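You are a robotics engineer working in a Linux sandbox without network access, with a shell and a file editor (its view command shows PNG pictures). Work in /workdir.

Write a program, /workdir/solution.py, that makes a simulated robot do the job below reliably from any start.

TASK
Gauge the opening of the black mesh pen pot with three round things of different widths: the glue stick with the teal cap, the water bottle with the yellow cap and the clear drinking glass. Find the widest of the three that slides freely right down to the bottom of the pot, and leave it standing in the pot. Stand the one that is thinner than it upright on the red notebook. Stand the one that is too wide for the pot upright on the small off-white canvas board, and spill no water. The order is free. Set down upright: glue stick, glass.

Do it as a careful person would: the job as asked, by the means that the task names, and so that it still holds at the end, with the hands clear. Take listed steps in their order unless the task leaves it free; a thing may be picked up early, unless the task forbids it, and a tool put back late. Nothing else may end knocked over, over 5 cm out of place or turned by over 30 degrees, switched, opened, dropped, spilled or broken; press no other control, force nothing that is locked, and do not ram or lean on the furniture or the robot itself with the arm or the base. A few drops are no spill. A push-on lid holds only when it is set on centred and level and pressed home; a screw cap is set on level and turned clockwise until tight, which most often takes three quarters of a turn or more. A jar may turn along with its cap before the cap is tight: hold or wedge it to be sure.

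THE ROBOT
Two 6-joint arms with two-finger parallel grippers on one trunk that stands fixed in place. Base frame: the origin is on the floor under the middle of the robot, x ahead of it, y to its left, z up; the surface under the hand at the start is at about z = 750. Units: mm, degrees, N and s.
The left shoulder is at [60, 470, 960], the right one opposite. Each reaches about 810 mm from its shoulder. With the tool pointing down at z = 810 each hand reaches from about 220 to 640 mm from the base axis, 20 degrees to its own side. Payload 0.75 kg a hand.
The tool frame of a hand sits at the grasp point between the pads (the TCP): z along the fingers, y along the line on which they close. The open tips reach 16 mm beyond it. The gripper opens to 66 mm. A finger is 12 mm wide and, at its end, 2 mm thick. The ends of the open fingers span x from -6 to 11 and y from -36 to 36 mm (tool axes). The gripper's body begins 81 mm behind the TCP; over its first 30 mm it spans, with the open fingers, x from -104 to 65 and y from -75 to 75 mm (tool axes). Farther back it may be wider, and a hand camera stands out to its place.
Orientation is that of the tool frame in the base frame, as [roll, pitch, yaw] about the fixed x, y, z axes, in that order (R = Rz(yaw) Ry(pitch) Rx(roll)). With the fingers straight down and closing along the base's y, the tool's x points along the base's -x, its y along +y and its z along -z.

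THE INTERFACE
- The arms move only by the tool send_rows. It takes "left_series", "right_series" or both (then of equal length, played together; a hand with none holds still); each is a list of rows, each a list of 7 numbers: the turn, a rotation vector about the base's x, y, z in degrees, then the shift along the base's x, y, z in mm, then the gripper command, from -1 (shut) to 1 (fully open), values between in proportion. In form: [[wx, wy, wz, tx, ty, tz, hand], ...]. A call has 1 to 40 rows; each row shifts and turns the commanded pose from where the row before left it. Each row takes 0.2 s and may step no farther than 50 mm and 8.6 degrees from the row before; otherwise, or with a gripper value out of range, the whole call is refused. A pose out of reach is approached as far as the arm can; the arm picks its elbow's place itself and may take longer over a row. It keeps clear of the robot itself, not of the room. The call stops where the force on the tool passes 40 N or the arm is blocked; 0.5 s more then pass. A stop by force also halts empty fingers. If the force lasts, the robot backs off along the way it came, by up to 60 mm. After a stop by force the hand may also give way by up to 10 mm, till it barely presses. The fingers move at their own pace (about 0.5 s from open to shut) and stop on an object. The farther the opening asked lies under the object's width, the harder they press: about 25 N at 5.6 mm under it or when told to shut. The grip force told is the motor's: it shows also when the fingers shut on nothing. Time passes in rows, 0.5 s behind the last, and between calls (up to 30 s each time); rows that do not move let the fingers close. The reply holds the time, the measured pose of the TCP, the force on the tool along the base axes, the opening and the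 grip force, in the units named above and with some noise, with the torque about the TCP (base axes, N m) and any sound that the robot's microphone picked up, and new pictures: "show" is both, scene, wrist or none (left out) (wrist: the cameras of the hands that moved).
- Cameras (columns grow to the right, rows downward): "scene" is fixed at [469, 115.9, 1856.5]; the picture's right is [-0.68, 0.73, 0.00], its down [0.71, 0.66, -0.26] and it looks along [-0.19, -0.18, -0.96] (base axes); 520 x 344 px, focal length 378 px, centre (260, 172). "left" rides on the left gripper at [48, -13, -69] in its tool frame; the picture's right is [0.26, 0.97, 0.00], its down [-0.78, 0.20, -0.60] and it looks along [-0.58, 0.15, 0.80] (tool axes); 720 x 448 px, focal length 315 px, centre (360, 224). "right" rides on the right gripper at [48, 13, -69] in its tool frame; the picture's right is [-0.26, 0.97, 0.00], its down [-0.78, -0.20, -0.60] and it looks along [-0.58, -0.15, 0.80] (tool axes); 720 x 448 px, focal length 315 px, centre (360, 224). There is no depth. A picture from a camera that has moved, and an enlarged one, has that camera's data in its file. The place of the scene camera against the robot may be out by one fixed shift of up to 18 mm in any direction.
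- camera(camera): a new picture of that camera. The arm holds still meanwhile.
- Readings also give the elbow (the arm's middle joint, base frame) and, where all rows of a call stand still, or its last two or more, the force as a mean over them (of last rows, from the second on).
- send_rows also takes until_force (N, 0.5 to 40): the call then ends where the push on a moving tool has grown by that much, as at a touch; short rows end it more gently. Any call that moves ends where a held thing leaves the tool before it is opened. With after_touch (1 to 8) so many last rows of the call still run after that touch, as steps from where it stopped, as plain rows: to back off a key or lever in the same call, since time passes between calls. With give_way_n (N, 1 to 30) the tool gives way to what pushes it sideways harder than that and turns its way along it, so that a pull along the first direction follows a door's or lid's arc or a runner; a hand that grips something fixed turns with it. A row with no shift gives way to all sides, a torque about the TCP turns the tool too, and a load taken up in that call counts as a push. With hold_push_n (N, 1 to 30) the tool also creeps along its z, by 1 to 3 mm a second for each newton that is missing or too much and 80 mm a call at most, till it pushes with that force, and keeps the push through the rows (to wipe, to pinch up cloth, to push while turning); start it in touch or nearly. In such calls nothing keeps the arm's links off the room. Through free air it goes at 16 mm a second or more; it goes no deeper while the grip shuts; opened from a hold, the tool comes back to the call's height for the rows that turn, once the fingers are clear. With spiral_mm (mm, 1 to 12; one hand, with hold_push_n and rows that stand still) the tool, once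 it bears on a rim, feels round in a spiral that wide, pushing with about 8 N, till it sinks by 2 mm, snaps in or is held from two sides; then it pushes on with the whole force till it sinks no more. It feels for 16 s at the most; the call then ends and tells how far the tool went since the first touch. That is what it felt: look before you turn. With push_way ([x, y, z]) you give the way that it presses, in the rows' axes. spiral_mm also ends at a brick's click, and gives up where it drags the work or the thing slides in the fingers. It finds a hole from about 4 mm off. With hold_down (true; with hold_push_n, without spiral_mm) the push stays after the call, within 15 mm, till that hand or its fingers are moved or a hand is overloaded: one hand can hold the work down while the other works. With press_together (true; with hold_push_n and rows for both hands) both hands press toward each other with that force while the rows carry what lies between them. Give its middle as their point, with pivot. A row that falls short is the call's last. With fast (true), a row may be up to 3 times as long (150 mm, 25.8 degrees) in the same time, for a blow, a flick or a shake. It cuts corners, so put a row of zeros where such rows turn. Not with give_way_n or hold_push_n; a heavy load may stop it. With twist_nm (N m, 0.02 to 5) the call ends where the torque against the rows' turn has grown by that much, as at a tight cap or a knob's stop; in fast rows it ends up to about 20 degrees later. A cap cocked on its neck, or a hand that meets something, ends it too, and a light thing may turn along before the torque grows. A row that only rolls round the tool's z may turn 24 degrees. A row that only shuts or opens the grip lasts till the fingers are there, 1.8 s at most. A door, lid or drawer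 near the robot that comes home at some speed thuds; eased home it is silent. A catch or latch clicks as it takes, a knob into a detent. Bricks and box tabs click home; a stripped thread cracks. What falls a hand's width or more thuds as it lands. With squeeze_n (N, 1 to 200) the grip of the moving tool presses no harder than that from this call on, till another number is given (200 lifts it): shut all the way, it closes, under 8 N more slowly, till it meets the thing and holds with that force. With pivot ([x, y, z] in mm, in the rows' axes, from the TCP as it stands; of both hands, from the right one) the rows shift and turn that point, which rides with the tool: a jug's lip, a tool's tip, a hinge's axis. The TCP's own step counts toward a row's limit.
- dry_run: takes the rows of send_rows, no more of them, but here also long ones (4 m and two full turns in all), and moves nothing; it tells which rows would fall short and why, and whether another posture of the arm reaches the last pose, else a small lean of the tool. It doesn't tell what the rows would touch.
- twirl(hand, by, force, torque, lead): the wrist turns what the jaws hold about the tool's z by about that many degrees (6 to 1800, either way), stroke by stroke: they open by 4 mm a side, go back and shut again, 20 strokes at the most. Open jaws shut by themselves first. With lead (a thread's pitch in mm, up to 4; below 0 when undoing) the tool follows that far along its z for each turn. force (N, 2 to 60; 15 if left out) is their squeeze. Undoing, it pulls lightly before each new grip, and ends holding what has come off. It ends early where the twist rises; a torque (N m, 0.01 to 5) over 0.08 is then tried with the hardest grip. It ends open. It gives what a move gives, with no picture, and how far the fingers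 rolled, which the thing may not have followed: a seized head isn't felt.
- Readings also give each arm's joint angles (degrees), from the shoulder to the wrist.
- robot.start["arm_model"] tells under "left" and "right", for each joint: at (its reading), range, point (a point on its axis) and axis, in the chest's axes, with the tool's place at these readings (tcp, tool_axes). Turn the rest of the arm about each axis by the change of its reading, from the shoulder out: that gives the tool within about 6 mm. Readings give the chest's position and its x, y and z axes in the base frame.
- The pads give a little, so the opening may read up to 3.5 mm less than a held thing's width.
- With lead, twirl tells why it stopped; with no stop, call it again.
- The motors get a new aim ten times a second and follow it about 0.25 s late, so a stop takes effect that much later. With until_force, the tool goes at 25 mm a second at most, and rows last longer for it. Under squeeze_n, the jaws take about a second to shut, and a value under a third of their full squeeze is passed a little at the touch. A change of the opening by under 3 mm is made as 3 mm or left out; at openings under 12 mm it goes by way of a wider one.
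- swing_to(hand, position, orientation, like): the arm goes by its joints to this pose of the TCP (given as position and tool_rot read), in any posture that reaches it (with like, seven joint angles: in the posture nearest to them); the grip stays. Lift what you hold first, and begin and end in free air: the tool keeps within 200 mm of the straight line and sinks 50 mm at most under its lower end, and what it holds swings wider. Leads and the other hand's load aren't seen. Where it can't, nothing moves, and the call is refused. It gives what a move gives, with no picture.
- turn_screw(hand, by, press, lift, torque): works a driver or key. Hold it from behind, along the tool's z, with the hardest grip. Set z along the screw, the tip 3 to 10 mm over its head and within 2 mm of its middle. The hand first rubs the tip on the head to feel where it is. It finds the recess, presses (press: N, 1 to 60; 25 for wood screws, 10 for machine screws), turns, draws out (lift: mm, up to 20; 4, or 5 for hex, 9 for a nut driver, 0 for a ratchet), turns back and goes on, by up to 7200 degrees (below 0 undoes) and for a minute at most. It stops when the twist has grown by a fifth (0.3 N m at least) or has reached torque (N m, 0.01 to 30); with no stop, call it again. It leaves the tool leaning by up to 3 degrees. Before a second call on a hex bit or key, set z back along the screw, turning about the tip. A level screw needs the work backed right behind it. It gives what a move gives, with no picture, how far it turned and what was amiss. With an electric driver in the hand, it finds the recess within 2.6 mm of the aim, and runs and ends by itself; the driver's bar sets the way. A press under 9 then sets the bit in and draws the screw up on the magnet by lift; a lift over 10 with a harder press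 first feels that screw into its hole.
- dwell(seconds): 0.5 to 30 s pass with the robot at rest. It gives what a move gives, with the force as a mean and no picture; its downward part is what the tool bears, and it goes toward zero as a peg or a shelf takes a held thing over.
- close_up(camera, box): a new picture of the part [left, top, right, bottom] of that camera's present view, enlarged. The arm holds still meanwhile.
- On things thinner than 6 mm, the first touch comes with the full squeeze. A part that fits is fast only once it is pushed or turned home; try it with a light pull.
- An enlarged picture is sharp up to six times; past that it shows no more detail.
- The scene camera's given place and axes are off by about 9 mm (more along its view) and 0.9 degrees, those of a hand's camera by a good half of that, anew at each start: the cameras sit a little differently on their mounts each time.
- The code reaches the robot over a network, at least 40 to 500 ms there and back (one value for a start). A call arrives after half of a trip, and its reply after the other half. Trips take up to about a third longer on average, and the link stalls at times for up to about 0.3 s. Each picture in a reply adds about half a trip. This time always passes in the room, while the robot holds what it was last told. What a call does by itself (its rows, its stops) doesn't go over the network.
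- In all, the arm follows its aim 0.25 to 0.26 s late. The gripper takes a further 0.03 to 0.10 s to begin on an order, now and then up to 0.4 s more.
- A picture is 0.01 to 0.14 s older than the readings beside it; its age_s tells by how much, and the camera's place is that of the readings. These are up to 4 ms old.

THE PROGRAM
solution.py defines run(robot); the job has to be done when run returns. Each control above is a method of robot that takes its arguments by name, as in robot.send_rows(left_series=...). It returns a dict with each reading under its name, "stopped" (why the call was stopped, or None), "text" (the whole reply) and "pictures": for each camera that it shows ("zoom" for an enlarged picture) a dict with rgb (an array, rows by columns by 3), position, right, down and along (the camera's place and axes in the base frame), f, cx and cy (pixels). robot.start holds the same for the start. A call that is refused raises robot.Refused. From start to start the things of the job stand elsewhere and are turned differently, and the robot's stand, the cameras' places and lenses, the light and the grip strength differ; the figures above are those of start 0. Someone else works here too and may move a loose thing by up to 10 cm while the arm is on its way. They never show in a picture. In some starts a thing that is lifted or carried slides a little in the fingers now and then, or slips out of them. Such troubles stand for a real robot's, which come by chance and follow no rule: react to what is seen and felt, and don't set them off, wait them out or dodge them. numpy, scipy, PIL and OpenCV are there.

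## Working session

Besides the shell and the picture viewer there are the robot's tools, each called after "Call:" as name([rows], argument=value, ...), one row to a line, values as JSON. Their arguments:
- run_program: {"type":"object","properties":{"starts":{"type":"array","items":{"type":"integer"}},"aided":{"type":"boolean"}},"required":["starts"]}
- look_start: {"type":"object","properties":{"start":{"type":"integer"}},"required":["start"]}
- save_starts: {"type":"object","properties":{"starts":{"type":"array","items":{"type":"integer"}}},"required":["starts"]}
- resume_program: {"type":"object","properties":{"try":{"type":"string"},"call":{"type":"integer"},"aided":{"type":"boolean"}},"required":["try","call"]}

Start 0 reads:
time: 0.0
left_position: [282.3, 69.2, 1067.0]
left_tool_rot: [179.3, -0.4, 180.0]
left_force: [-0.3, 0.3, -0.5]
left_torque: [-0.02, -0.04, 0.03]
left_opening: 65.9
left_grip_force: 0.0
left_joint angles: [61.0, 21.5, 0.0, 59.0, 0.0, 100.3, 60.9]
left_elbow: [140.1, 324.9, 1217.0]
right_position: [313.8, -276.8, 1142.9]
right_tool_rot: [-179.7, -0.3, 179.9]
right_force: [0.3, 0.3, 0.1]
right_torque: [0.06, -0.04, 0.01]
right_opening: 65.9
right_grip_force: 0.0
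right_joint angles: [37.3, -5.4, 0.0, 80.2, 0.0, 105.7, 37.3]
right_elbow: [85.0, -451.0, 1264.0]
chest position: [0.1, 0.0, 959.8]
chest axes: [[1.0, -0.0002, 0.0], [0.0002, 1.0, 0.0], [0.0, 0.0, 1.0]]
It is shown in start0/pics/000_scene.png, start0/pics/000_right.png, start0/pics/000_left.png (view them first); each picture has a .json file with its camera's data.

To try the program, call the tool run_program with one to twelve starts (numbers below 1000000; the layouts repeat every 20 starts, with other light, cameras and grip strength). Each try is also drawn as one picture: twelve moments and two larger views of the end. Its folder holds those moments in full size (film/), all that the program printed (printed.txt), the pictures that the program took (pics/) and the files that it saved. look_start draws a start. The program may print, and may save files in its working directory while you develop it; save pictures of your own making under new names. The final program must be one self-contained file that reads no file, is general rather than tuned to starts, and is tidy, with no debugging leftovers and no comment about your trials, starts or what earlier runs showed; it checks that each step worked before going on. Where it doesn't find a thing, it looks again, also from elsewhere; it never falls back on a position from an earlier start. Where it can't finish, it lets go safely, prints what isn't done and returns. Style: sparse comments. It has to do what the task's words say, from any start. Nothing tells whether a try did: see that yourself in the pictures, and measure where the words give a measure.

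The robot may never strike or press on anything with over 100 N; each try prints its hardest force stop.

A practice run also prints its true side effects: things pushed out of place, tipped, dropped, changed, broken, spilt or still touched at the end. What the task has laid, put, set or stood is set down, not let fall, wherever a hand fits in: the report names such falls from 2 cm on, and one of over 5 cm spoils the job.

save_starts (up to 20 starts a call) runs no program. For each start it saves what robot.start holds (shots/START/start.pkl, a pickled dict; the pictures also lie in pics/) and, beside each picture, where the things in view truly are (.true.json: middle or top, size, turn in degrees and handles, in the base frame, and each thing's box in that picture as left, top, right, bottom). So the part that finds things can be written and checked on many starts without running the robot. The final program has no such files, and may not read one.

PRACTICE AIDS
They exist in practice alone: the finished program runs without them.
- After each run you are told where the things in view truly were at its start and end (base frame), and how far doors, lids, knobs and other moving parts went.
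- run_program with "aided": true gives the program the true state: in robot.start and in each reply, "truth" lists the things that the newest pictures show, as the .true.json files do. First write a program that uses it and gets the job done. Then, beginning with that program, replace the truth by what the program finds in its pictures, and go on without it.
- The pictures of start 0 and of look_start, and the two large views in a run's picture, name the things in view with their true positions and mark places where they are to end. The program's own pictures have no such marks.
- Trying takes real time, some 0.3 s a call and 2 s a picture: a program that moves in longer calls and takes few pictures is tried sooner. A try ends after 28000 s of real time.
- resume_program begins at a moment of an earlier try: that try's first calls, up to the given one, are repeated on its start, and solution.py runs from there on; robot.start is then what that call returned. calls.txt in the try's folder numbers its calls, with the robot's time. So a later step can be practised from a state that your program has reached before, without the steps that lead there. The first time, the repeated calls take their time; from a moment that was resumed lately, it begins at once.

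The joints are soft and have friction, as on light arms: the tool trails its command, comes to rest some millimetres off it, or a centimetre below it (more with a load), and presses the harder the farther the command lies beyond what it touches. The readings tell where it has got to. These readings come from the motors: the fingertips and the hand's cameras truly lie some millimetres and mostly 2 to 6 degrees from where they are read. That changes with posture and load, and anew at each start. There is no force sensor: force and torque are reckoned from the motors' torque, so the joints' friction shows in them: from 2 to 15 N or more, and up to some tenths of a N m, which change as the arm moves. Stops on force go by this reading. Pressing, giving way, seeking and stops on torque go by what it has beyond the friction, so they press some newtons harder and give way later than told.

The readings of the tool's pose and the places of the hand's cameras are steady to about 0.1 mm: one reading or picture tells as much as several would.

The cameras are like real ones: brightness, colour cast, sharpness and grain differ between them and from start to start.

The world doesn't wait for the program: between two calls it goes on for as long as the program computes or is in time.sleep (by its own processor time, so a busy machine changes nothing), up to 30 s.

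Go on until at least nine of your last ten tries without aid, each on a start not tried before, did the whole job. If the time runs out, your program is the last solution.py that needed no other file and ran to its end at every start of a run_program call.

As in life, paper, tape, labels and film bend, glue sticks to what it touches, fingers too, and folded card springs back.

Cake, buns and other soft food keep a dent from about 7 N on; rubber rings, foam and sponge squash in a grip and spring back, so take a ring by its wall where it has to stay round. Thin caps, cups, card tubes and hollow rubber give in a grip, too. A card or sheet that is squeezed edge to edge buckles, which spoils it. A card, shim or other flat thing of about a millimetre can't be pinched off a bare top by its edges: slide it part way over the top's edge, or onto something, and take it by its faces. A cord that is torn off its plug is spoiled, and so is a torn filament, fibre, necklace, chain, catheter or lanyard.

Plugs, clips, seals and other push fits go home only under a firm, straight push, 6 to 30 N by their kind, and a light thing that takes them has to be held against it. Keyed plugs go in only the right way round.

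```bash
cd /workdir; ls -laR . | head -50; for f in start0/pics/*.json; do echo $f; cat $f; echo; done; nproc; python3 -V; pip list 2>/dev/null
```

```text
.:
total 16
drwxr-xr-x  4 agent agent 4096 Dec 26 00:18 .
drwxr-xr-x 22 root  root  4096 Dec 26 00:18 ..
drwxr-xr-x  2 agent agent 4096 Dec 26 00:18 pics
drwxr-xr-x  3 agent agent 4096 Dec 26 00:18 start0

./pics:
total 8
drwxr-xr-x 2 agent agent 4096 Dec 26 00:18 .
drwxr-xr-x 4 agent agent 4096 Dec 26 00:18 ..

./start0:
total 12
drwxr-xr-x 3 agent agent 4096 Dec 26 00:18 .
drwxr-xr-x 4 agent agent 4096 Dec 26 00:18 ..
drwxr-xr-x 2 agent agent 4096 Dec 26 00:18 pics

./start0/pics:
total 1244
drwxr-xr-x 2 agent agent   4096 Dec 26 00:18 .
drwxr-xr-x 3 agent agent   4096 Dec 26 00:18 ..
-rw-r--r-- 1 agent agent    194 Jan  1  1970 000_left.json
-rw-r--r-- 1 agent agent 493572 Jan  1  1970 000_left.png
-rw-r--r-- 1 agent agent    199 Jan  1  1970 000_right.json
-rw-r--r-- 1 agent agent 454132 Jan  1  1970 000_right.png
-rw-r--r-- 1 agent agent    196 Jan  1  1970 000_scene.json
-rw-r--r-- 1 agent agent 302578 Jan  1  1970 000_scene.png
start0/pics/000_left.json
{"position": [235.1, 56.5, 1137.0], "right": [-0.2547, 0.9669, 0.0126], "down": [0.7791, 0.1974, 0.595], "along": [0.5729, 0.1614, -0.8035], "f": 315.1, "cx": 360.0, "cy": 224.0, "age_s": 0.027}
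start0/pics/000_right.json
{"position": [266.7, -263.4, 1213.1], "right": [0.2575, 0.9663, -0.0087], "down": [0.7784, -0.2021, 0.5943], "along": [0.5725, -0.1598, -0.8042], "f": 315.1, "cx": 360.0, "cy": 224.0, "age_s": 0.035}
start0/pics/000_scene.json
{"position": [469.0, 115.9, 1856.5], "right": [-0.6824, 0.7309, 0.0], "down": [0.7051, 0.6583, -0.2634], "along": [-0.1925, -0.1798, -0.9647], "f": 378.4, "cx": 260.0, "cy": 172.0, "age_s": 0.038}
2
Python 3.13.15
```

View /workdir/start0/pics/000_scene.png

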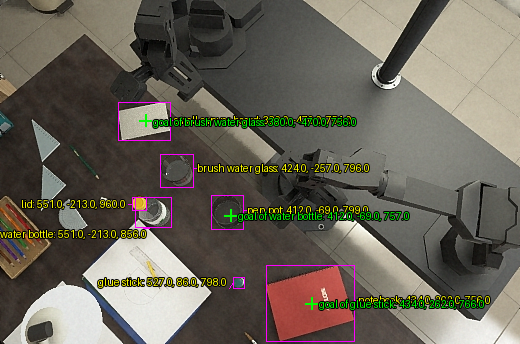

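View /workdir/start0/pics/000_left.png

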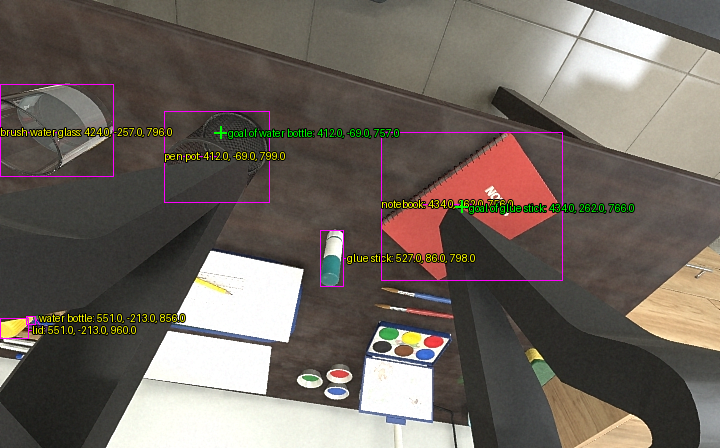

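View /workdir/start0/pics/000_right.png

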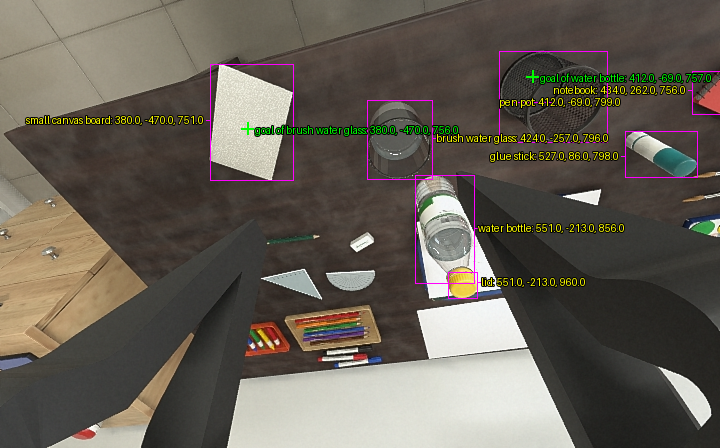

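Call:
save_starts(starts=[0,1,2,3,4,5,6,7,8,9,10,11,12,13,14,15,16,17,18,19])

```text
shots/0: start.pkl, pics/000_scene.true.json, pics/000_right.true.json, pics/000_left.true.json
shots/1: start.pkl, pics/000_scene.true.json, pics/000_right.true.json, pics/000_left.true.json
shots/2: start.pkl, pics/000_scene.true.json, pics/000_right.true.json, pics/000_left.true.json
shots/3: start.pkl, pics/000_scene.true.json, pics/000_right.true.json, pics/000_left.true.json
shots/4: start.pkl, pics/000_scene.true.json, pics/000_right.true.json, pics/000_left.true.json
shots/5: start.pkl, pics/000_scene.true.json, pics/000_right.true.json, pics/000_left.true.json
shots/6: start.pkl, pics/000_scene.true.json, pics/000_right.true.json, pics/000_left.true.json
shots/7: start.pkl, pics/000_scene.true.json, pics/000_right.true.json, pics/000_left.true.json
shots/8: start.pkl, pics/000_scene.true.json, pics/000_right.true.json, pics/000_left.true.json
shots/9: start.pkl, pics/000_scene.true.json, pics/000_right.true.json, pics/000_left.true.json
shots/10: start.pkl, pics/000_scene.true.json, pics/000_right.true.json, pics/000_left.true.json
shots/11: start.pkl, pics/000_scene.true.json, pics/000_right.true.json, pics/000_left.true.json
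shots/12: start.pkl, pics/000_scene.true.json, pics/000_right.true.json, pics/000_left.true.json
shots/13: start.pkl, pics/000_scene.true.json, pics/000_right.true.json, pics/000_left.true.json
shots/14: start.pkl, pics/000_scene.true.json, pics/000_right.true.json, pics/000_left.true.json
shots/15: start.pkl, pics/000_scene.true.json, pics/000_right.true.json, pics/000_left.true.json
shots/16: start.pkl, pics/000_scene.true.json, pics/000_right.true.json, pics/000_left.true.json
shots/17: start.pkl, pics/000_scene.true.json, pics/000_right.true.json, pics/000_left.true.json
shots/18: start.pkl, pics/000_scene.true.json, pics/000_right.true.json, pics/000_left.true.json
shots/19: start.pkl, pics/000_scene.true.json, pics/000_right.true.json, pics/000_left.true.json
```

```bash
cd /workdir; ls shots/0/pics; cat shots/0/pics/000_scene.true.json; echo; python3 -c "
import pickle
d=pickle.load(open('shots/0/start.pkl','rb'))
for k,v in d.items():
    if k=='pictures':
        for c,p in v.items(): print(c,{a:(b if a!='rgb' else b.shape) for a,b in p.items()})
    else: print(k,repr(v))
"; python3 -c "import numpy,scipy,cv2,PIL;print(numpy.__version__,scipy.__version__,cv2.__version__,PIL.__version__)"; python3 -c "import matplotlib" ; python3 -c "import torch"; python3 -c "import sklearn"; free -g; which gcc g++ cc
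```

```text
000_left.json
000_left.png
000_left.true.json
000_right.json
000_right.png
000_right.true.json
000_scene.json
000_scene.png
000_scene.true.json
{"time_s": 0.0, "things": [{"name": "glue stick", "centre": [527.0, 86.0, 798.0], "size": [25.0, 24.0, 97.0], "yaw": 151.0, "tilt": 0, "foot_top_z": [750.0, 847.0], "box": [233, 277, 244, 288]}, {"name": "notebook", "centre": [434.0, 262.0, 756.0], "size": [155.0, 210.0, 13.0], "yaw": 57.0, "tilt": 0, "foot_top_z": [750.0, 763.0], "box": [266, 265, 354, 341]}, {"name": "water bottle", "centre": [551.0, -213.0, 856.0], "size": [64.0, 64.0, 213.0], "yaw": -4.0, "tilt": 0, "foot_top_z": [750.0, 963.0], "box": [135, 197, 171, 227]}, {"name": "pen pot", "centre": [412.0, -69.0, 799.0], "size": [80.0, 80.0, 98.0], "yaw": -174.0, "tilt": 0, "foot_top_z": [750.0, 848.0], "box": [211, 195, 243, 229]}, {"name": "brush water glass", "centre": [424.0, -257.0, 796.0], "size": [80.0, 78.0, 92.0], "yaw": 7.0, "tilt": 0, "foot_top_z": [750.0, 842.0], "box": [160, 154, 193, 187]}, {"name": "small canvas board", "centre": [380.0, -470.0, 751.0], "size": [150.0, 100.0, 3.0], "yaw": -35.0, "tilt": 0, "foot_top_z": [750.0, 753.0], "box": [118, 102, 170, 140]}, {"name": "lid", "centre": [551.0, -213.0, 960.0], "size": [32.0, 32.0, 13.0], "yaw": -4.0, "tilt": 0, "foot_top_z": [953.0, 966.0], "box": [132, 197, 146, 210]}]}
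stopped None
text 'time: 0.0\nleft_position: [282.3, 69.2, 1067.0]\nleft_tool_rot: [179.3, -0.4, 180.0]\nleft_force: [-0.3, 0.3, -0.5]\nleft_torque: [-0.02, -0.04, 0.03]\nleft_opening: 65.9\nleft_grip_force: 0.0\nleft_joint angles: [61.0, 21.5, 0.0, 59.0, 0.0, 100.3, 60.9]\nleft_elbow: [140.1, 324.9, 1217.0]\nright_position: [313.8, -276.8, 1142.9]\nright_tool_rot: [-179.7, -0.3, 179.9]\nright_force: [0.3, 0.3, 0.1]\nright_torque: [0.06, -0.04, 0.01]\nright_opening: 65.9\nright_grip_force: 0.0\nright_joint angles: [37.3, -5.4, 0.0, 80.2, 0.0, 105.7, 37.3]\nright_elbow: [85.0, -451.0, 1264.0]\nchest position: [0.1, 0.0, 959.8]\nchest axes: [[1.0, -0.0002, 0.0], [0.0002, 1.0, 0.0], [0.0, 0.0, 1.0]]'
time 0.0
left_position [282.3, 69.2, 1067.0]
left_tool_rot [179.3, -0.4, 180.0]
left_force [-0.3, 0.3, -0.5]
left_torque [-0.02, -0.04, 0.03]
left_opening 65.9
left_grip_force 0.0
left_joint angles [61.0, 21.5, 0.0, 59.0, 0.0, 100.3, 60.9]
left_elbow [140.1, 324.9, 1217.0]
right_position [313.8, -276.8, 1142.9]
right_tool_rot [-179.7, -0.3, 179.9]
right_force [0.3, 0.3, 0.1]
right_torque [0.06, -0.04, 0.01]
right_opening 65.9
right_grip_force 0.0
right_joint angles [37.3, -5.4, 0.0, 80.2, 0.0, 105.7, 37.3]
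right_elbow [85.0, -451.0, 1264.0]
chest position [0.1, 0.0, 959.8]
chest axes [[1.0, -0.0002, 0.0], [0.0002, 1.0, 0.0], [0.0, 0.0, 1.0]]
scene {'position': array([ 469. ,  115.9, 1856.5]), 'right': array([-0.6824,  0.7309,  0.    ]), 'down': array([ 0.7051,  0.6583, -0.2634]), 'along': array([-0.1925, -0.1798, -0.9647]), 'f': 378.4, 'cx': 260.0, 'cy': 172.0, 'age_s': 0.038, 'rgb': (344, 520, 3)}
right {'position': array([ 266.7, -263.4, 1213.1]), 'right': array([ 0.2575,  0.9663, -0.0087]), 'down': array([ 0.7784, -0.2021,  0.5943]), 'along': array([ 0.5725, -0.1598, -0.8042]), 'f': 315.1, 'cx': 360.0, 'cy': 224.0, 'age_s': 0.035, 'rgb': (448, 720, 3)}
left {'position': array([ 235.1,   56.5, 1137. ]), 'right': array([-0.2547,  0.9669,  0.0126]), 'down': array([0.7791, 0.1974, 0.595 ]), 'along': array([ 0.5729,  0.1614, -0.8035]), 'f': 315.1, 'cx': 360.0, 'cy': 224.0, 'age_s': 0.027, 'rgb': (448, 720, 3)}
arm_model {'left': {'at': [61.0, 21.49, 0.0, 59.03, -0.01, 100.33, 60.93], 'range': [[-175.0, 175.0], [-104.0, 70.0], [0.0, 0.0], [2.0, 178.0], [-175.0, 175.0], [-105.0, 126.0], [-175.0, 175.0]], 'point': [[60.0, 470.0, -48.0], [60.0, 470.0, 0.0], [60.0, 470.0, 0.0], [140.1, 325.4, 257.3], [235.8, 152.9, 290.3], [283.6, 66.6, 306.8], [282.9, 68.0, 202.0]], 'axis': [[0.0, 0.0, -1.0], [0.8746, 0.4848, 0.0], [0.0, 0.0, 0.0], [0.8746, 0.4848, 0.0], [-0.4782, 0.8627, -0.1647], [0.8746, 0.4848, 0.0003], [0.0069, -0.0131, 0.9999]], 'slides': [False, False, False, False, False, False, False], 'tcp': [282.3, 69.2, 107.0], 'tool_axes': [[-1.0, 0.0004, 0.0062], [0.0004, 0.9999, 0.0131], [-0.0062, 0.0131, -0.9999]]}, 'right': {'at': [37.31, -5.4, 0.0, 80.24, -0.04, 105.68, 37.3], 'range': [[-175.0, 175.0], [-104.0, 70.0], [0.0, 0.0], [2.0, 178.0], [-175.0, 175.0], [-105.0, 126.0],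 [-175.0, 175.0]], 'point': [[60.0, -470.0, -48.1], [60.0, -470.0, 0.0], [60.0, -470.0, 0.0], [84.7, -451.2, 304.3], [238.3, -334.2, 356.6], [315.0, -275.7, 382.7], [314.3, -276.3, 278.0]], 'axis': [[0.0, 0.0, 1.0], [-0.6061, 0.7954, 0.0], [0.0, 0.0, 0.0], [-0.6061, 0.7954, 0.0], [0.7678, 0.585, 0.2614], [-0.6059, 0.7955, -0.0007], [-0.0069, -0.0061, -1.0]], 'slides': [False, False, False, False, False, False, False], 'tcp': [313.7, -276.9, 183.0], 'tool_axes': [[-1.0, 0.0008, 0.0061], [0.0008, 1.0, -0.0061], [-0.0061, -0.0061, -1.0]]}}
2.3.5 1.16.1 4.12.0 12.3.0
               total        used        free      shared  buff/cache   available
Mem:               3           0           3           0           0           3
Swap:              0           0           0Traceback (most recent call last):
  File "<string>", line 1, in <module>
    import matplotlib
ModuleNotFoundError: No module named 'matplotlib'
Traceback (most recent call last):
  File "<string>", line 1, in <module>
    import torch
ModuleNotFoundError: No module named 'torch'
Traceback (most recent call last):
  File "<string>", line 1, in <module>
    import sklearn
ModuleNotFoundError: No module named 'sklearn'
which: no gcc in (/usr/local/sbin:/usr/local/bin:/usr/sbin:/usr/bin:/sbin:/bin)
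which: no g++ in (/usr/local/sbin:/usr/local/bin:/usr/sbin:/usr/bin:/sbin:/bin)
which: no cc in (/usr/local/sbin:/usr/local/bin:/usr/sbin:/usr/bin:/sbin:/bin)
```

```bash
cd /workdir; cat > tab.py <<'E'
import json,pickle,numpy as np
for s in range(20):
    T={}
    for c in ['scene','left','right']:
        for t in json.load(open(f'shots/{s}/pics/000_{c}.true.json'))['things']:
            T.setdefault(t['name'],t).setdefault('seen',[]).append(c[0])
    d=pickle.load(open(f'shots/{s}/start.pkl','rb'))
    print('---',s,d['left_position'],d['right_position'],d['chest position'],d['pictures']['scene']['position'],d['pictures']['scene']['f'],d['pictures']['left']['f'])
    for n in sorted(T):
        t=T[n];print('  ',n.ljust(20),t['centre'],t['size'],t['yaw'],t['tilt'],t['foot_top_z'],''.join(t['seen']))
E
python3 tab.py
```

```text
--- 0 [282.3, 69.2, 1067.0] [313.8, -276.8, 1142.9] [0.1, 0.0, 959.8] [ 469.   115.9 1856.5] 378.4 315.1
   brush water glass    [424.0, -257.0, 796.0] [80.0, 78.0, 92.0] 7.0 0 [750.0, 842.0] slr
   glue stick           [527.0, 86.0, 798.0] [25.0, 24.0, 97.0] 151.0 0 [750.0, 847.0] slr
   lid                  [551.0, -213.0, 960.0] [32.0, 32.0, 13.0] -4.0 0 [953.0, 966.0] slr
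   notebook             [434.0, 262.0, 756.0] [155.0, 210.0, 13.0] 57.0 0 [750.0, 763.0] slr
   pen pot              [412.0, -69.0, 799.0] [80.0, 80.0, 98.0] -174.0 0 [750.0, 848.0] slr
   small canvas board   [380.0, -470.0, 751.0] [150.0, 100.0, 3.0] -35.0 0 [750.0, 753.0] slr
   water bottle         [551.0, -213.0, 856.0] [64.0, 64.0, 213.0] -4.0 0 [750.0, 963.0] slr
--- 1 [335.5, 113.9, 1033.2] [365.7, -203.3, 1034.1] [-0.0, 0.0, 960.0] [ 579.9  645.4 1574.8] 339.2 315.1
   brush water glass    [511.0, -241.0, 796.0] [80.0, 78.0, 92.0] -130.0 0 [750.0, 842.0] slr
   clear ruler          [665.0, -71.0, 764.0] [157.0, 28.0, 2.0] 92.0 0 [763.0, 765.0] slr
   glue stick           [402.0, 141.0, 798.0] [25.0, 24.0, 97.0] 16.0 0 [750.0, 847.0] slr
   green soft lead pencil [595.0, -450.0, 754.0] [150.0, 8.0, 7.0] 86.0 0 [750.0, 757.0] slr
   lid                  [388.0, -14.0, 960.0] [32.0, 32.0, 13.0] -161.0 0 [953.0, 966.0] slr
   notebook             [462.0, 358.0, 756.0] [155.0, 210.0, 13.0] -114.0 0 [750.0, 763.0] slr
   pen pot              [512.0, 24.0, 799.0] [80.0, 80.0, 98.0] -110.0 0 [750.0, 848.0] slr
   short yellow pencil  [676.0, -51.0, 768.0] [86.0, 8.0, 7.0] 71.0 0 [765.0, 772.0] slr
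   small canvas board   [463.0, -389.0, 751.0] [150.0, 100.0, 3.0] -100.0 0 [750.0, 753.0] slr
   water bottle         [388.0, -14.0, 856.0] [64.0, 64.0, 213.0] -161.0 0 [750.0, 963.0] slr
   white eraser         [630.0, -305.0, 756.0] [42.0, 20.0, 12.0] -65.0 0 [750.0, 762.0] slr
--- 2 [312.3, 168.5, 1072.9] [278.4, -80.7, 1093.7] [0.1, 0.2, 960.1] [ -72.2   31.5 1789.9] 465.6 315.1
   brush water glass    [443.0, -162.0, 796.0] [80.0, 78.0, 92.0] -176.0 0 [750.0, 842.0] slr
   glue stick           [447.0, 200.0, 798.0] [25.0, 24.0, 97.0] -134.0 0 [750.0, 847.0] slr
   lid                  [458.0, -67.0, 960.0] [32.0, 32.0, 13.0] -80.0 0 [953.0, 966.0] slr
   notebook             [321.0, 336.0, 756.0] [155.0, 210.0, 13.0] -175.0 0 [750.0, 763.0] slr
   pen pot              [417.0, 100.0, 799.0] [80.0, 80.0, 98.0] -104.0 0 [750.0, 848.0] slr
   small canvas board   [367.0, -397.0, 751.0] [150.0, 100.0, 3.0] 71.0 0 [750.0, 753.0] slr
   water bottle         [458.0, -67.0, 856.0] [64.0, 64.0, 213.0] -80.0 0 [750.0, 963.0] slr
--- 3 [331.1, 126.0, 1033.6] [330.2, -127.7, 1057.5] [0.1, -0.1, 960.0] [-164.7 -559.9 1963.3] 472.6 315.1
   art brush            [615.0, 350.0, 755.0] [225.0, 9.0, 10.0] -91.0 0 [750.0, 760.0] slr
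   brush water glass    [448.0, -194.0, 796.0] [80.0, 78.0, 92.0] 5.0 0 [750.0, 842.0] slr
   clear ruler          [665.0, -71.0, 764.0] [157.0, 28.0, 2.0] 92.0 0 [763.0, 765.0] slr
   glue stick           [409.0, 149.0, 798.0] [25.0, 24.0, 97.0] 41.0 0 [750.0, 847.0] slr
   lid                  [409.0, -63.0, 960.0] [32.0, 32.0, 13.0] -91.0 0 [953.0, 966.0] slr
   notebook             [428.0, 374.0, 756.0] [155.0, 210.0, 13.0] -52.0 0 [750.0, 763.0] slr
   pen pot              [456.0, 72.0, 799.0] [80.0, 80.0, 98.0] -84.0 0 [750.0, 848.0] slr
   small canvas board   [366.0, -379.0, 751.0] [150.0, 100.0, 3.0] 41.0 0 [750.0, 753.0] slr
   water bottle         [409.0, -63.0, 856.0] [64.0, 64.0, 213.0] -91.0 0 [750.0, 963.0] slr
--- 4 [371.4, 192.7, 1033.8] [324.4, -143.0, 1033.8] [-0.1, 0.0, 959.8] [ 624.   -43.6 1800.2] 429.1 315.1
   art brush            [565.0, 400.0, 755.0] [225.0, 9.0, 10.0] -91.0 0 [750.0, 760.0] ssllrr
   brush water glass    [417.0, -158.0, 796.0] [80.0, 78.0, 92.0] -77.0 0 [750.0, 842.0] slr
   clear ruler          [615.0, -21.0, 764.0] [157.0, 28.0, 2.0] 92.0 0 [763.0, 765.0] slrTraceback (most recent call last):
  File "/workdir/tab.py", line 10, in <module>
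    t=T[n];print('  ',n.ljust(20),t['centre'],t['size'],t['yaw'],t['tilt'],t['foot_top_z'],''.join(t['seen']))
                                              ~^^^^^^^^
KeyError: 'size'
```

```bash
cd /workdir; mkdir -p v; python3 -c "
import pickle,numpy as np
from PIL import Image,ImageDraw
for k in range(2):
  im=Image.new('RGB',(520*3,344*4))
  for i in range(12):
    s=k*12+i
    if s>19: break
    d=pickle.load(open(f'shots/{s}/start.pkl','rb'))
    a=Image.fromarray(d['pictures']['scene']['rgb']);ImageDraw.Draw(a).text((3,3),str(s),fill='yellow')
    im.paste(a,((i%3)*520,(i//3)*344))
  im.save(f'v/scenes{k}.png')
"
```

```text
(no output)
```

View /workdir/v/scenes0.png

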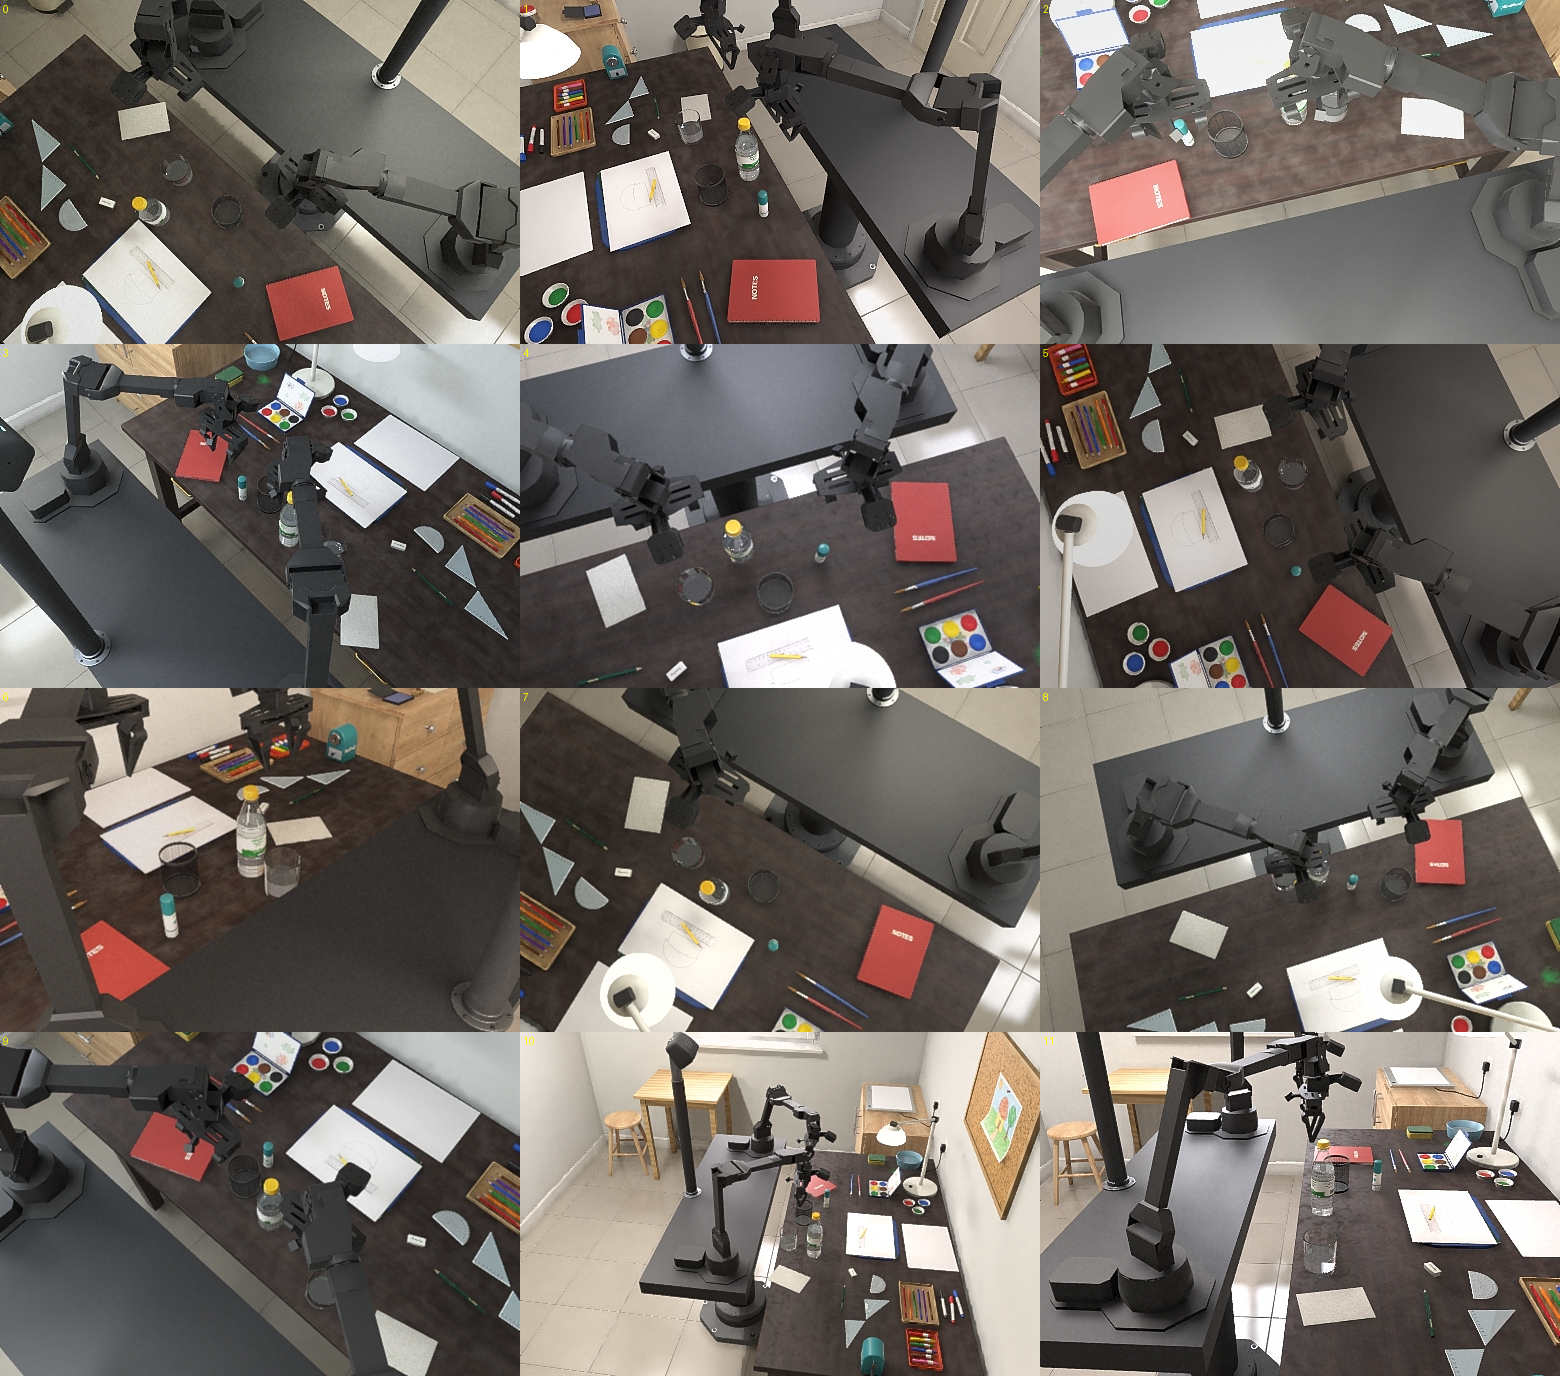

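```bash
cd /workdir; cat > tab.py <<'E'
import json,pickle,numpy as np
N=['brush water glass','water bottle','pen pot','glue stick','notebook','small canvas board']
for s in range(20):
    T={}
    for c in ['scene','left','right']:
        for t in json.load(open(f'shots/{s}/pics/000_{c}.true.json'))['things']:
            T.setdefault(t['name'],t).setdefault('seen',[]).append(c[0])
    d=pickle.load(open(f'shots/{s}/start.pkl','rb'))
    print(s,'L',np.round(d['left_position']).astype(int),'R',np.round(d['right_position']).astype(int),'cam',np.round(d['pictures']['scene']['position']).astype(int),d['pictures']['scene']['f'],d['pictures']['left']['f'], d['pictures']['scene']['rgb'].shape)
    print('    ',' | '.join(f"{n.split()[-1]} {int(T[n]['centre'][0])},{int(T[n]['centre'][1])}"+(f" y{int(T[n]['yaw'])}" if n in N[4:] else '') if n in T else n+' -' for n in N), set(tuple(T[n]['size']) for n in N[:3] if n in T), T['pen pot']['foot_top_z'])
    if s==4: print([ (n,{k:v for k,v in t.items() if k not in('box','seen')}) for n,t in T.items() if n not in N])
E
python3 tab.py
```

```text
0 L [ 282   69 1067] R [ 314 -277 1143] cam [ 469  116 1856] 378.4 315.1 (344, 520, 3)
     glass 424,-257 | bottle 551,-213 | pot 412,-69 | stick 527,86 | notebook 434,262 y57 | board 380,-470 y-35 {(64.0, 64.0, 213.0), (80.0, 78.0, 92.0), (80.0, 80.0, 98.0)} [750.0, 848.0]
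1 L [ 336  114 1033] R [ 366 -203 1034] cam [ 580  645 1575] 339.2 315.1 (344, 520, 3)
     glass 511,-241 | bottle 388,-14 | pot 512,24 | stick 402,141 | notebook 462,358 y-114 | board 463,-389 y-100 {(64.0, 64.0, 213.0), (80.0, 78.0, 92.0), (80.0, 80.0, 98.0)} [750.0, 848.0]
2 L [ 312  168 1073] R [ 278  -81 1094] cam [ -72   32 1790] 465.6 315.1 (344, 520, 3)
     glass 443,-162 | bottle 458,-67 | pot 417,100 | stick 447,200 | notebook 321,336 y-175 | board 367,-397 y71 {(64.0, 64.0, 213.0), (80.0, 78.0, 92.0), (80.0, 80.0, 98.0)} [750.0, 848.0]
3 L [ 331  126 1034] R [ 330 -128 1058] cam [-165 -560 1963] 472.6 315.1 (344, 520, 3)
     glass 448,-194 | bottle 409,-63 | pot 456,72 | stick 409,149 | notebook 428,374 y-52 | board 366,-379 y41 {(64.0, 64.0, 213.0), (80.0, 78.0, 92.0), (80.0, 80.0, 98.0)} [750.0, 848.0]
4 L [ 371  193 1034] R [ 324 -143 1034] cam [ 624  -44 1800] 429.1 315.1 (344, 520, 3)
     glass 417,-158 | bottle 353,-39 | pot 484,11 | stick 426,145 | notebook 415,431 y-108 | board 355,-354 y9 {(64.0, 64.0, 213.0), (80.0, 78.0, 92.0), (80.0, 80.0, 98.0)} [750.0, 848.0]
[('lid', {'name': 'lid', 'centre': [353.0, -39.0, 960.0], 'size': [32.0, 32.0, 13.0], 'yaw': 76.0, 'tilt': 0, 'foot_top_z': [953.0, 966.0]}), ('art brush', {'name': 'art brush', 'centre': [565.0, 400.0, 755.0], 'size': [225.0, 9.0, 10.0], 'yaw': -91.0, 'tilt': 0, 'foot_top_z': [750.0, 760.0]}), ('white eraser', {'name': 'white eraser', 'centre': [580.0, -255.0, 756.0], 'size': [42.0, 20.0, 12.0], 'yaw': -65.0, 'tilt': 0, 'foot_top_z': [750.0, 762.0]}), ('short yellow pencil', {'name': 'short yellow pencil', 'centre': [626.0, -1.0, 768.0], 'size': [86.0, 8.0, 7.0], 'yaw': 71.0, 'tilt': 0, 'foot_top_z': [765.0, 772.0]}), ('lamp shade', {'name': 'lamp shade', 'centre': [684.0, 42.0, 1272.0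], 'moves': 'turns', 'axis': [-0.85, 0.52, 0.0], 'pivot': [684.0, 42.0, 1302.0], 'now': -0.0, 'shut_open': [-50.0, 50.0]}), ('clear ruler', {'name': 'clear ruler', 'centre': [615.0, -21.0, 764.0], 'size': [157.0, 28.0, 2.0], 'yaw': 92.0, 'tilt': 0, 'foot_top_z': [763.0, 765.0]}), ('drawing of the hut', {'name': 'drawing of the hut', 'centre': [655.0, 0.0, 763.0], 'corners': [[760.0, -149.0, 763.0], [760.0, 148.0, 763.0], [550.0, 148.0, 763.0], [550.0, -149.0, 763.0]], 'top_z': 763.0, 'own_corners': [[760.0, -149.0, 763.0], [760.0, 148.0, 763.0], [550.0, 148.0, 763.0], [550.0, -149.0, 763.0]], 'lies_open': 1.0}), ('green writing pad', {'name': 'green writing pad', 'centre': [660.0, -2.0, 761.0], 'size': [290.0, 208.0, 3.0], 'yaw': 93.0, 'tilt': 0, 'foot_top_z': [760.0, 763.0]})]
5 L [ 330  128 1034] R [ 312 -167 1056] cam [ 447  122 1818] 374.9 315.1 (344, 520, 3)
     glass 393,-133 | bottle 506,-165 | pot 484,-3 | stick 480,115 | notebook 411,309 y33 | board 475,-334 y-6 {(64.0, 64.0, 213.0), (80.0, 78.0, 92.0), (80.0, 80.0, 98.0)} [750.0, 848.0]
6 L [ 328  260 1119] R [ 285  -53 1057] cam [-289  549 1437] 472.6 315.1 (344, 520, 3)
     glass 253,-44 | bottle 354,-47 | pot 415,109 | stick 314,208 | notebook 318,358 y-82 | board 391,-251 y-120 {(64.0, 64.0, 213.0), (80.0, 78.0, 92.0), (80.0, 80.0, 98.0)} [750.0, 848.0]
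7 L [ 347  696 1062] R [ 313 -166 1100] cam [ 489   84 1963] 435.9 315.1 (344, 520, 3)
     glass 445,-217 | bottle 494,-101 | pot 415,-2 | stick 533,98 | notebook 379,387 y100 | board 386,-408 y-157 {(64.0, 64.0, 213.0), (80.0, 78.0, 92.0), (80.0, 80.0, 98.0)} [750.0, 848.0]
8 L [ 311  170 1090] R [ 341  -96 1033] cam [ 675 -166 2173] 472.6 315.1 (344, 520, 3)
     glass 292,-124 | bottle 309,-26 | pot 415,185 | stick 370,64 | notebook 348,368 y-110 | board 373,-422 y52 {(64.0, 64.0, 213.0), (80.0, 78.0, 92.0), (80.0, 80.0, 98.0)} [750.0, 848.0]
9 L [ 330  128 1034] R [ 318 -154 1034] cam [  66 -236 1805] 435.5 315.1 (344, 520, 3)
     glass 316,-211 | bottle 379,4 | pot 411,120 | stick 499,117 | notebook 374,341 y-160 | board 346,-417 y103 {(64.0, 64.0, 213.0), (80.0, 78.0, 92.0), (80.0, 80.0, 98.0)} [750.0, 848.0]
10 L [ 344   86 1033] R [ 339 -245 1035] cam [  483 -1807  2165] 472.6 315.1 (344, 520, 3)
     glass 294,-228 | bottle 409,-251 | pot 342,-30 | stick 442,101 | notebook 364,286 y-133 | board 321,-422 y158 {(64.0, 64.0, 213.0), (80.0, 78.0, 92.0), (80.0, 80.0, 98.0)} [750.0, 848.0]
11 L [ 306  178 1063] R [ 341  -93 1033] cam [  364 -1171  1426] 472.6 315.1 (344, 520, 3)
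     glass 367,-258 | bottle 368,20 | pot 409,176 | stick 536,173 | notebook 438,439 y-90 | board 401,-390 y-167 {(64.0, 64.0, 213.0), (80.0, 78.0, 92.0), (80.0, 80.0, 98.0)} [750.0, 848.0]
12 L [ 278   83 1064] R [ 366 -202 1034] cam [ -23  -67 1817] 472.6 315.1 (344, 520, 3)
     glass 328,-229 | bottle 475,-235 | pot 423,-5 | stick 337,85 | notebook 407,369 y20 | board 396,-378 y-131 {(64.0, 64.0, 213.0), (80.0, 78.0, 92.0), (80.0, 80.0, 98.0)} [750.0, 848.0]
13 L [ 316  161 1034] R [ 315 -162 1071] cam [ 508   40 1871] 447.9 315.1 (344, 520, 3)
     glass 326,-80 | bottle 427,-131 | pot 475,61 | stick 377,129 | notebook 365,348 y67 | board 431,-445 y-161 {(64.0, 64.0, 213.0), (80.0, 78.0, 92.0), (80.0, 80.0, 98.0)} [750.0, 848.0]
14 L [ 345   83 1033] R [ 320 -152 1035] cam [ 540  287 2138] 457.7 315.1 (344, 520, 3)
     glass 428,-102 | bottle 515,-156 | pot 471,27 | stick 350,85 | notebook 484,283 y-92 | board 467,-439 y126 {(64.0, 64.0, 213.0), (80.0, 78.0, 92.0), (80.0, 80.0, 98.0)} [750.0, 848.0]
15 L [ 319  156 1056] R [ 341  -94 1033] cam [ 355 -759 1439] 374.0 315.1 (344, 520, 3)
     glass 377,-164 | bottle 425,-25 | pot 371,106 | stick 529,125 | notebook 441,451 y122 | board 459,-337 y61 {(64.0, 64.0, 213.0), (80.0, 78.0, 92.0), (80.0, 80.0, 98.0)} [750.0, 848.0]
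16 L [ 336  111 1033] R [ 315 -161 1062] cam [ 647 -119 1793] 471.9 315.1 (344, 520, 3)
     glass 425,-279 | bottle 422,-90 | pot 413,55 | stick 568,78 | notebook 402,271 y-30 | board 396,-430 y-32 {(64.0, 64.0, 213.0), (80.0, 78.0, 92.0), (80.0, 80.0, 98.0)} [750.0, 848.0]
17 L [ 332  126 1033] R [ 263 -122 1103] cam [ 396   59 1845] 469.7 315.1 (344, 520, 3)
     glass 317,-70 | bottle 454,-52 | pot 467,112 | stick 333,31 | notebook 356,333 y19 | board 410,-349 y-172 {(64.0, 64.0, 213.0), (80.0, 78.0, 92.0), (80.0, 80.0, 98.0)} [750.0, 848.0]
18 L [ 305  180 1069] R [ 273  -99 1084] cam [ 421  -63 2232] 472.6 315.1 (344, 520, 3)
     glass 417,-149 | bottle 340,-35 | pot 329,76 | stick 372,171 | notebook 361,439 y12 | board 396,-344 y153 {(64.0, 64.0, 213.0), (80.0, 78.0, 92.0), (80.0, 80.0, 98.0)} [750.0, 848.0]
19 L [ 324  143 1034] R [ 297 -194 1116] cam [ 424   58 1778] 421.5 315.1 (344, 520, 3)
     glass 462,-246 | bottle 391,-114 | pot 420,33 | stick 353,119 | notebook 370,269 y71 | board 309,-319 y-102 {(64.0, 64.0, 213.0), (80.0, 78.0, 92.0), (80.0, 80.0, 98.0)} [750.0, 848.0]
```

View /workdir/v/scenes1.png

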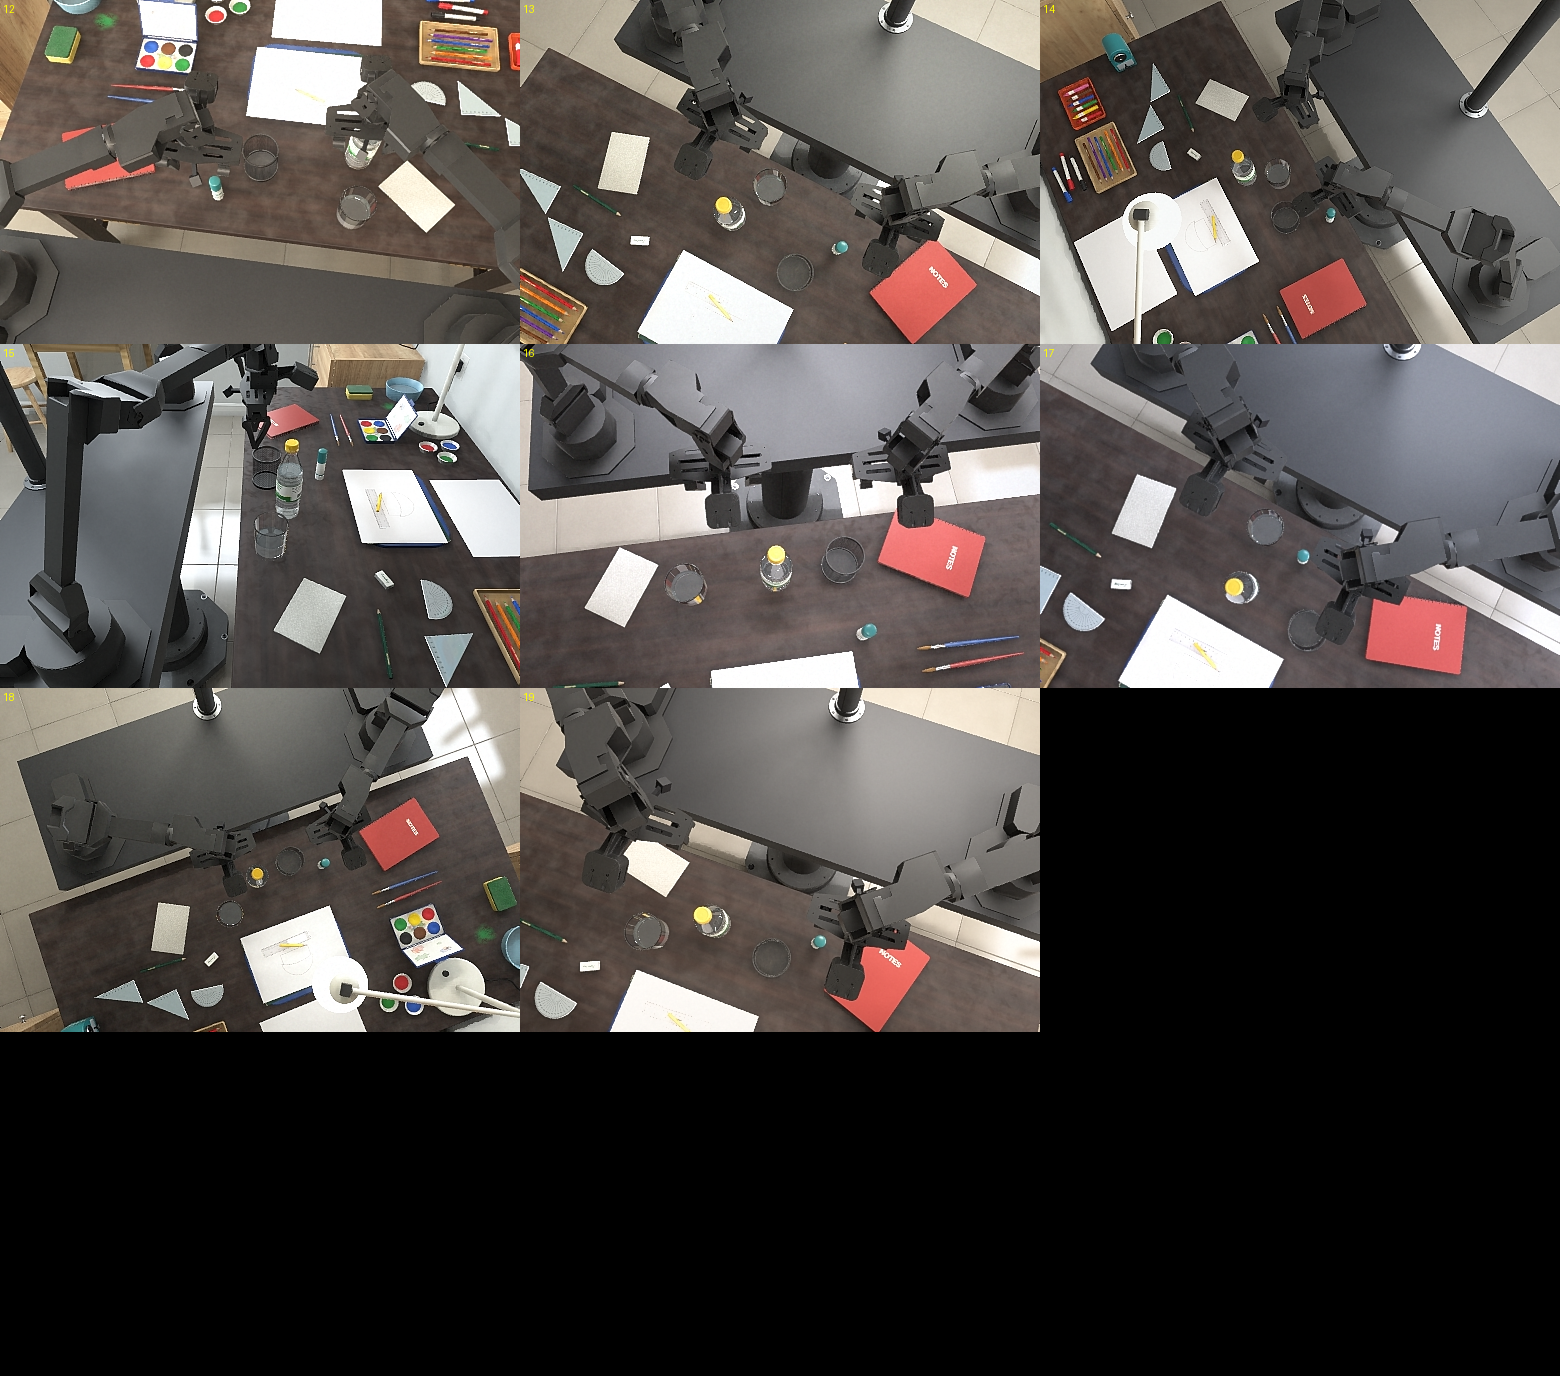

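```bash
cd /workdir; cat > camerr.py <<'E'
import json,pickle,numpy as np
from scipy.optimize import least_squares
from scipy.spatial.transform import Rotation as Ro
def pts(t):
    c=np.array(t['centre']);s=np.array(t['size']);n=t['name'];z0,z1=t['foot_top_z']
    a=np.linspace(0,2*np.pi,48,endpoint=False)
    if n in('pen pot','glue stick','lid'):
        r=s[0]/2
        return np.vstack([np.c_[c[0]+r*np.cos(a),c[1]+r*np.sin(a),np.full(48,z)] for z in(z0,z1)])
    if n in('notebook','small canvas board'):
        R=Ro.from_euler('z',t['yaw'],degrees=True).as_matrix()
        return np.array([c+R@(s/2*[i,j,k]) for i in(-1,1) for j in(-1,1) for k in(-1,1)])
def fit(p,things):
    R0=np.c_[p['right'],p['down'],p['along']];P0=np.array(p['position']);H,W=p['rgb'].shape[:2]
    obs=[(pts(t),np.array(t['box'],float)) for t in things if 'size' in t and pts(t) is not None]
    def res(x):
        R=Ro.from_rotvec(x[:3],degrees=True).as_matrix()@R0;P=P0+x[3:];o=[]
        for X,b in obs:
            q=(X-P)@R;u=p['f']*q[:,0]/q[:,2]+p['cx'];v=p['f']*q[:,1]/q[:,2]+p['cy']
            e=np.array([u.min(),v.min(),u.max(),v.max()])-b
            if b[0]>1 and b[1]>1 and b[2]<W-2 and b[3]<H-2:o+=list(e)
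        return np.r_[o,x[:3]/10,x[3:]/30]
    r=least_squares(res,np.zeros(6),loss='soft_l1')
    return r.x,np.sqrt(np.mean(r.fun[:-6]**2)) if len(r.fun)>6 else 0,len(r.fun)-6
if __name__=='__main__':
  np.set_printoptions(precision=1,suppress=True)
  for s in range(20):
    d=pickle.load(open(f'shots/{s}/start.pkl','rb'));o=f'{s:2d}'
    for c in['scene','left','right']:
        x,e,n=fit(d['pictures'][c],json.load(open(f'shots/{s}/pics/000_{c}.true.json'))['things'])
        o+=f' | {c[0]} '+' '.join(f'{v:5.1f}' for v in x)+f' e{e:.1f} n{n:2d}'
    print(o)
E
python3 camerr.py; python3 -c "
import pickle,numpy as np
from PIL import Image,ImageDraw
im=Image.new('RGB',(720*2,448*3))
for i,s in enumerate([1,6,17]):
    d=pickle.load(open(f'shots/{s}/start.pkl','rb'))
    for j,c in enumerate(['left','right']): im.paste(Image.fromarray(d['pictures'][c]['rgb']),(j*720,i*448))
im.save('v/a.png')"
```

```text
Traceback (most recent call last):
  File "/workdir/camerr.py", line 30, in <module>
    x,e,n=fit(d['pictures'][c],json.load(open(f'shots/{s}/pics/000_{c}.true.json'))['things'])
          ~~~^^^^^^^^^^^^^^^^^^^^^^^^^^^^^^^^^^^^^^^^^^^^^^^^^^^^^^^^^^^^^^^^^^^^^^^^^^^^^^^^^
  File "/workdir/camerr.py", line 15, in fit
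    obs=[(pts(t),np.array(t['box'],float)) for t in things if 'size' in t and pts(t) is not None]
                          ~^^^^^^^
KeyError: 'box'
```

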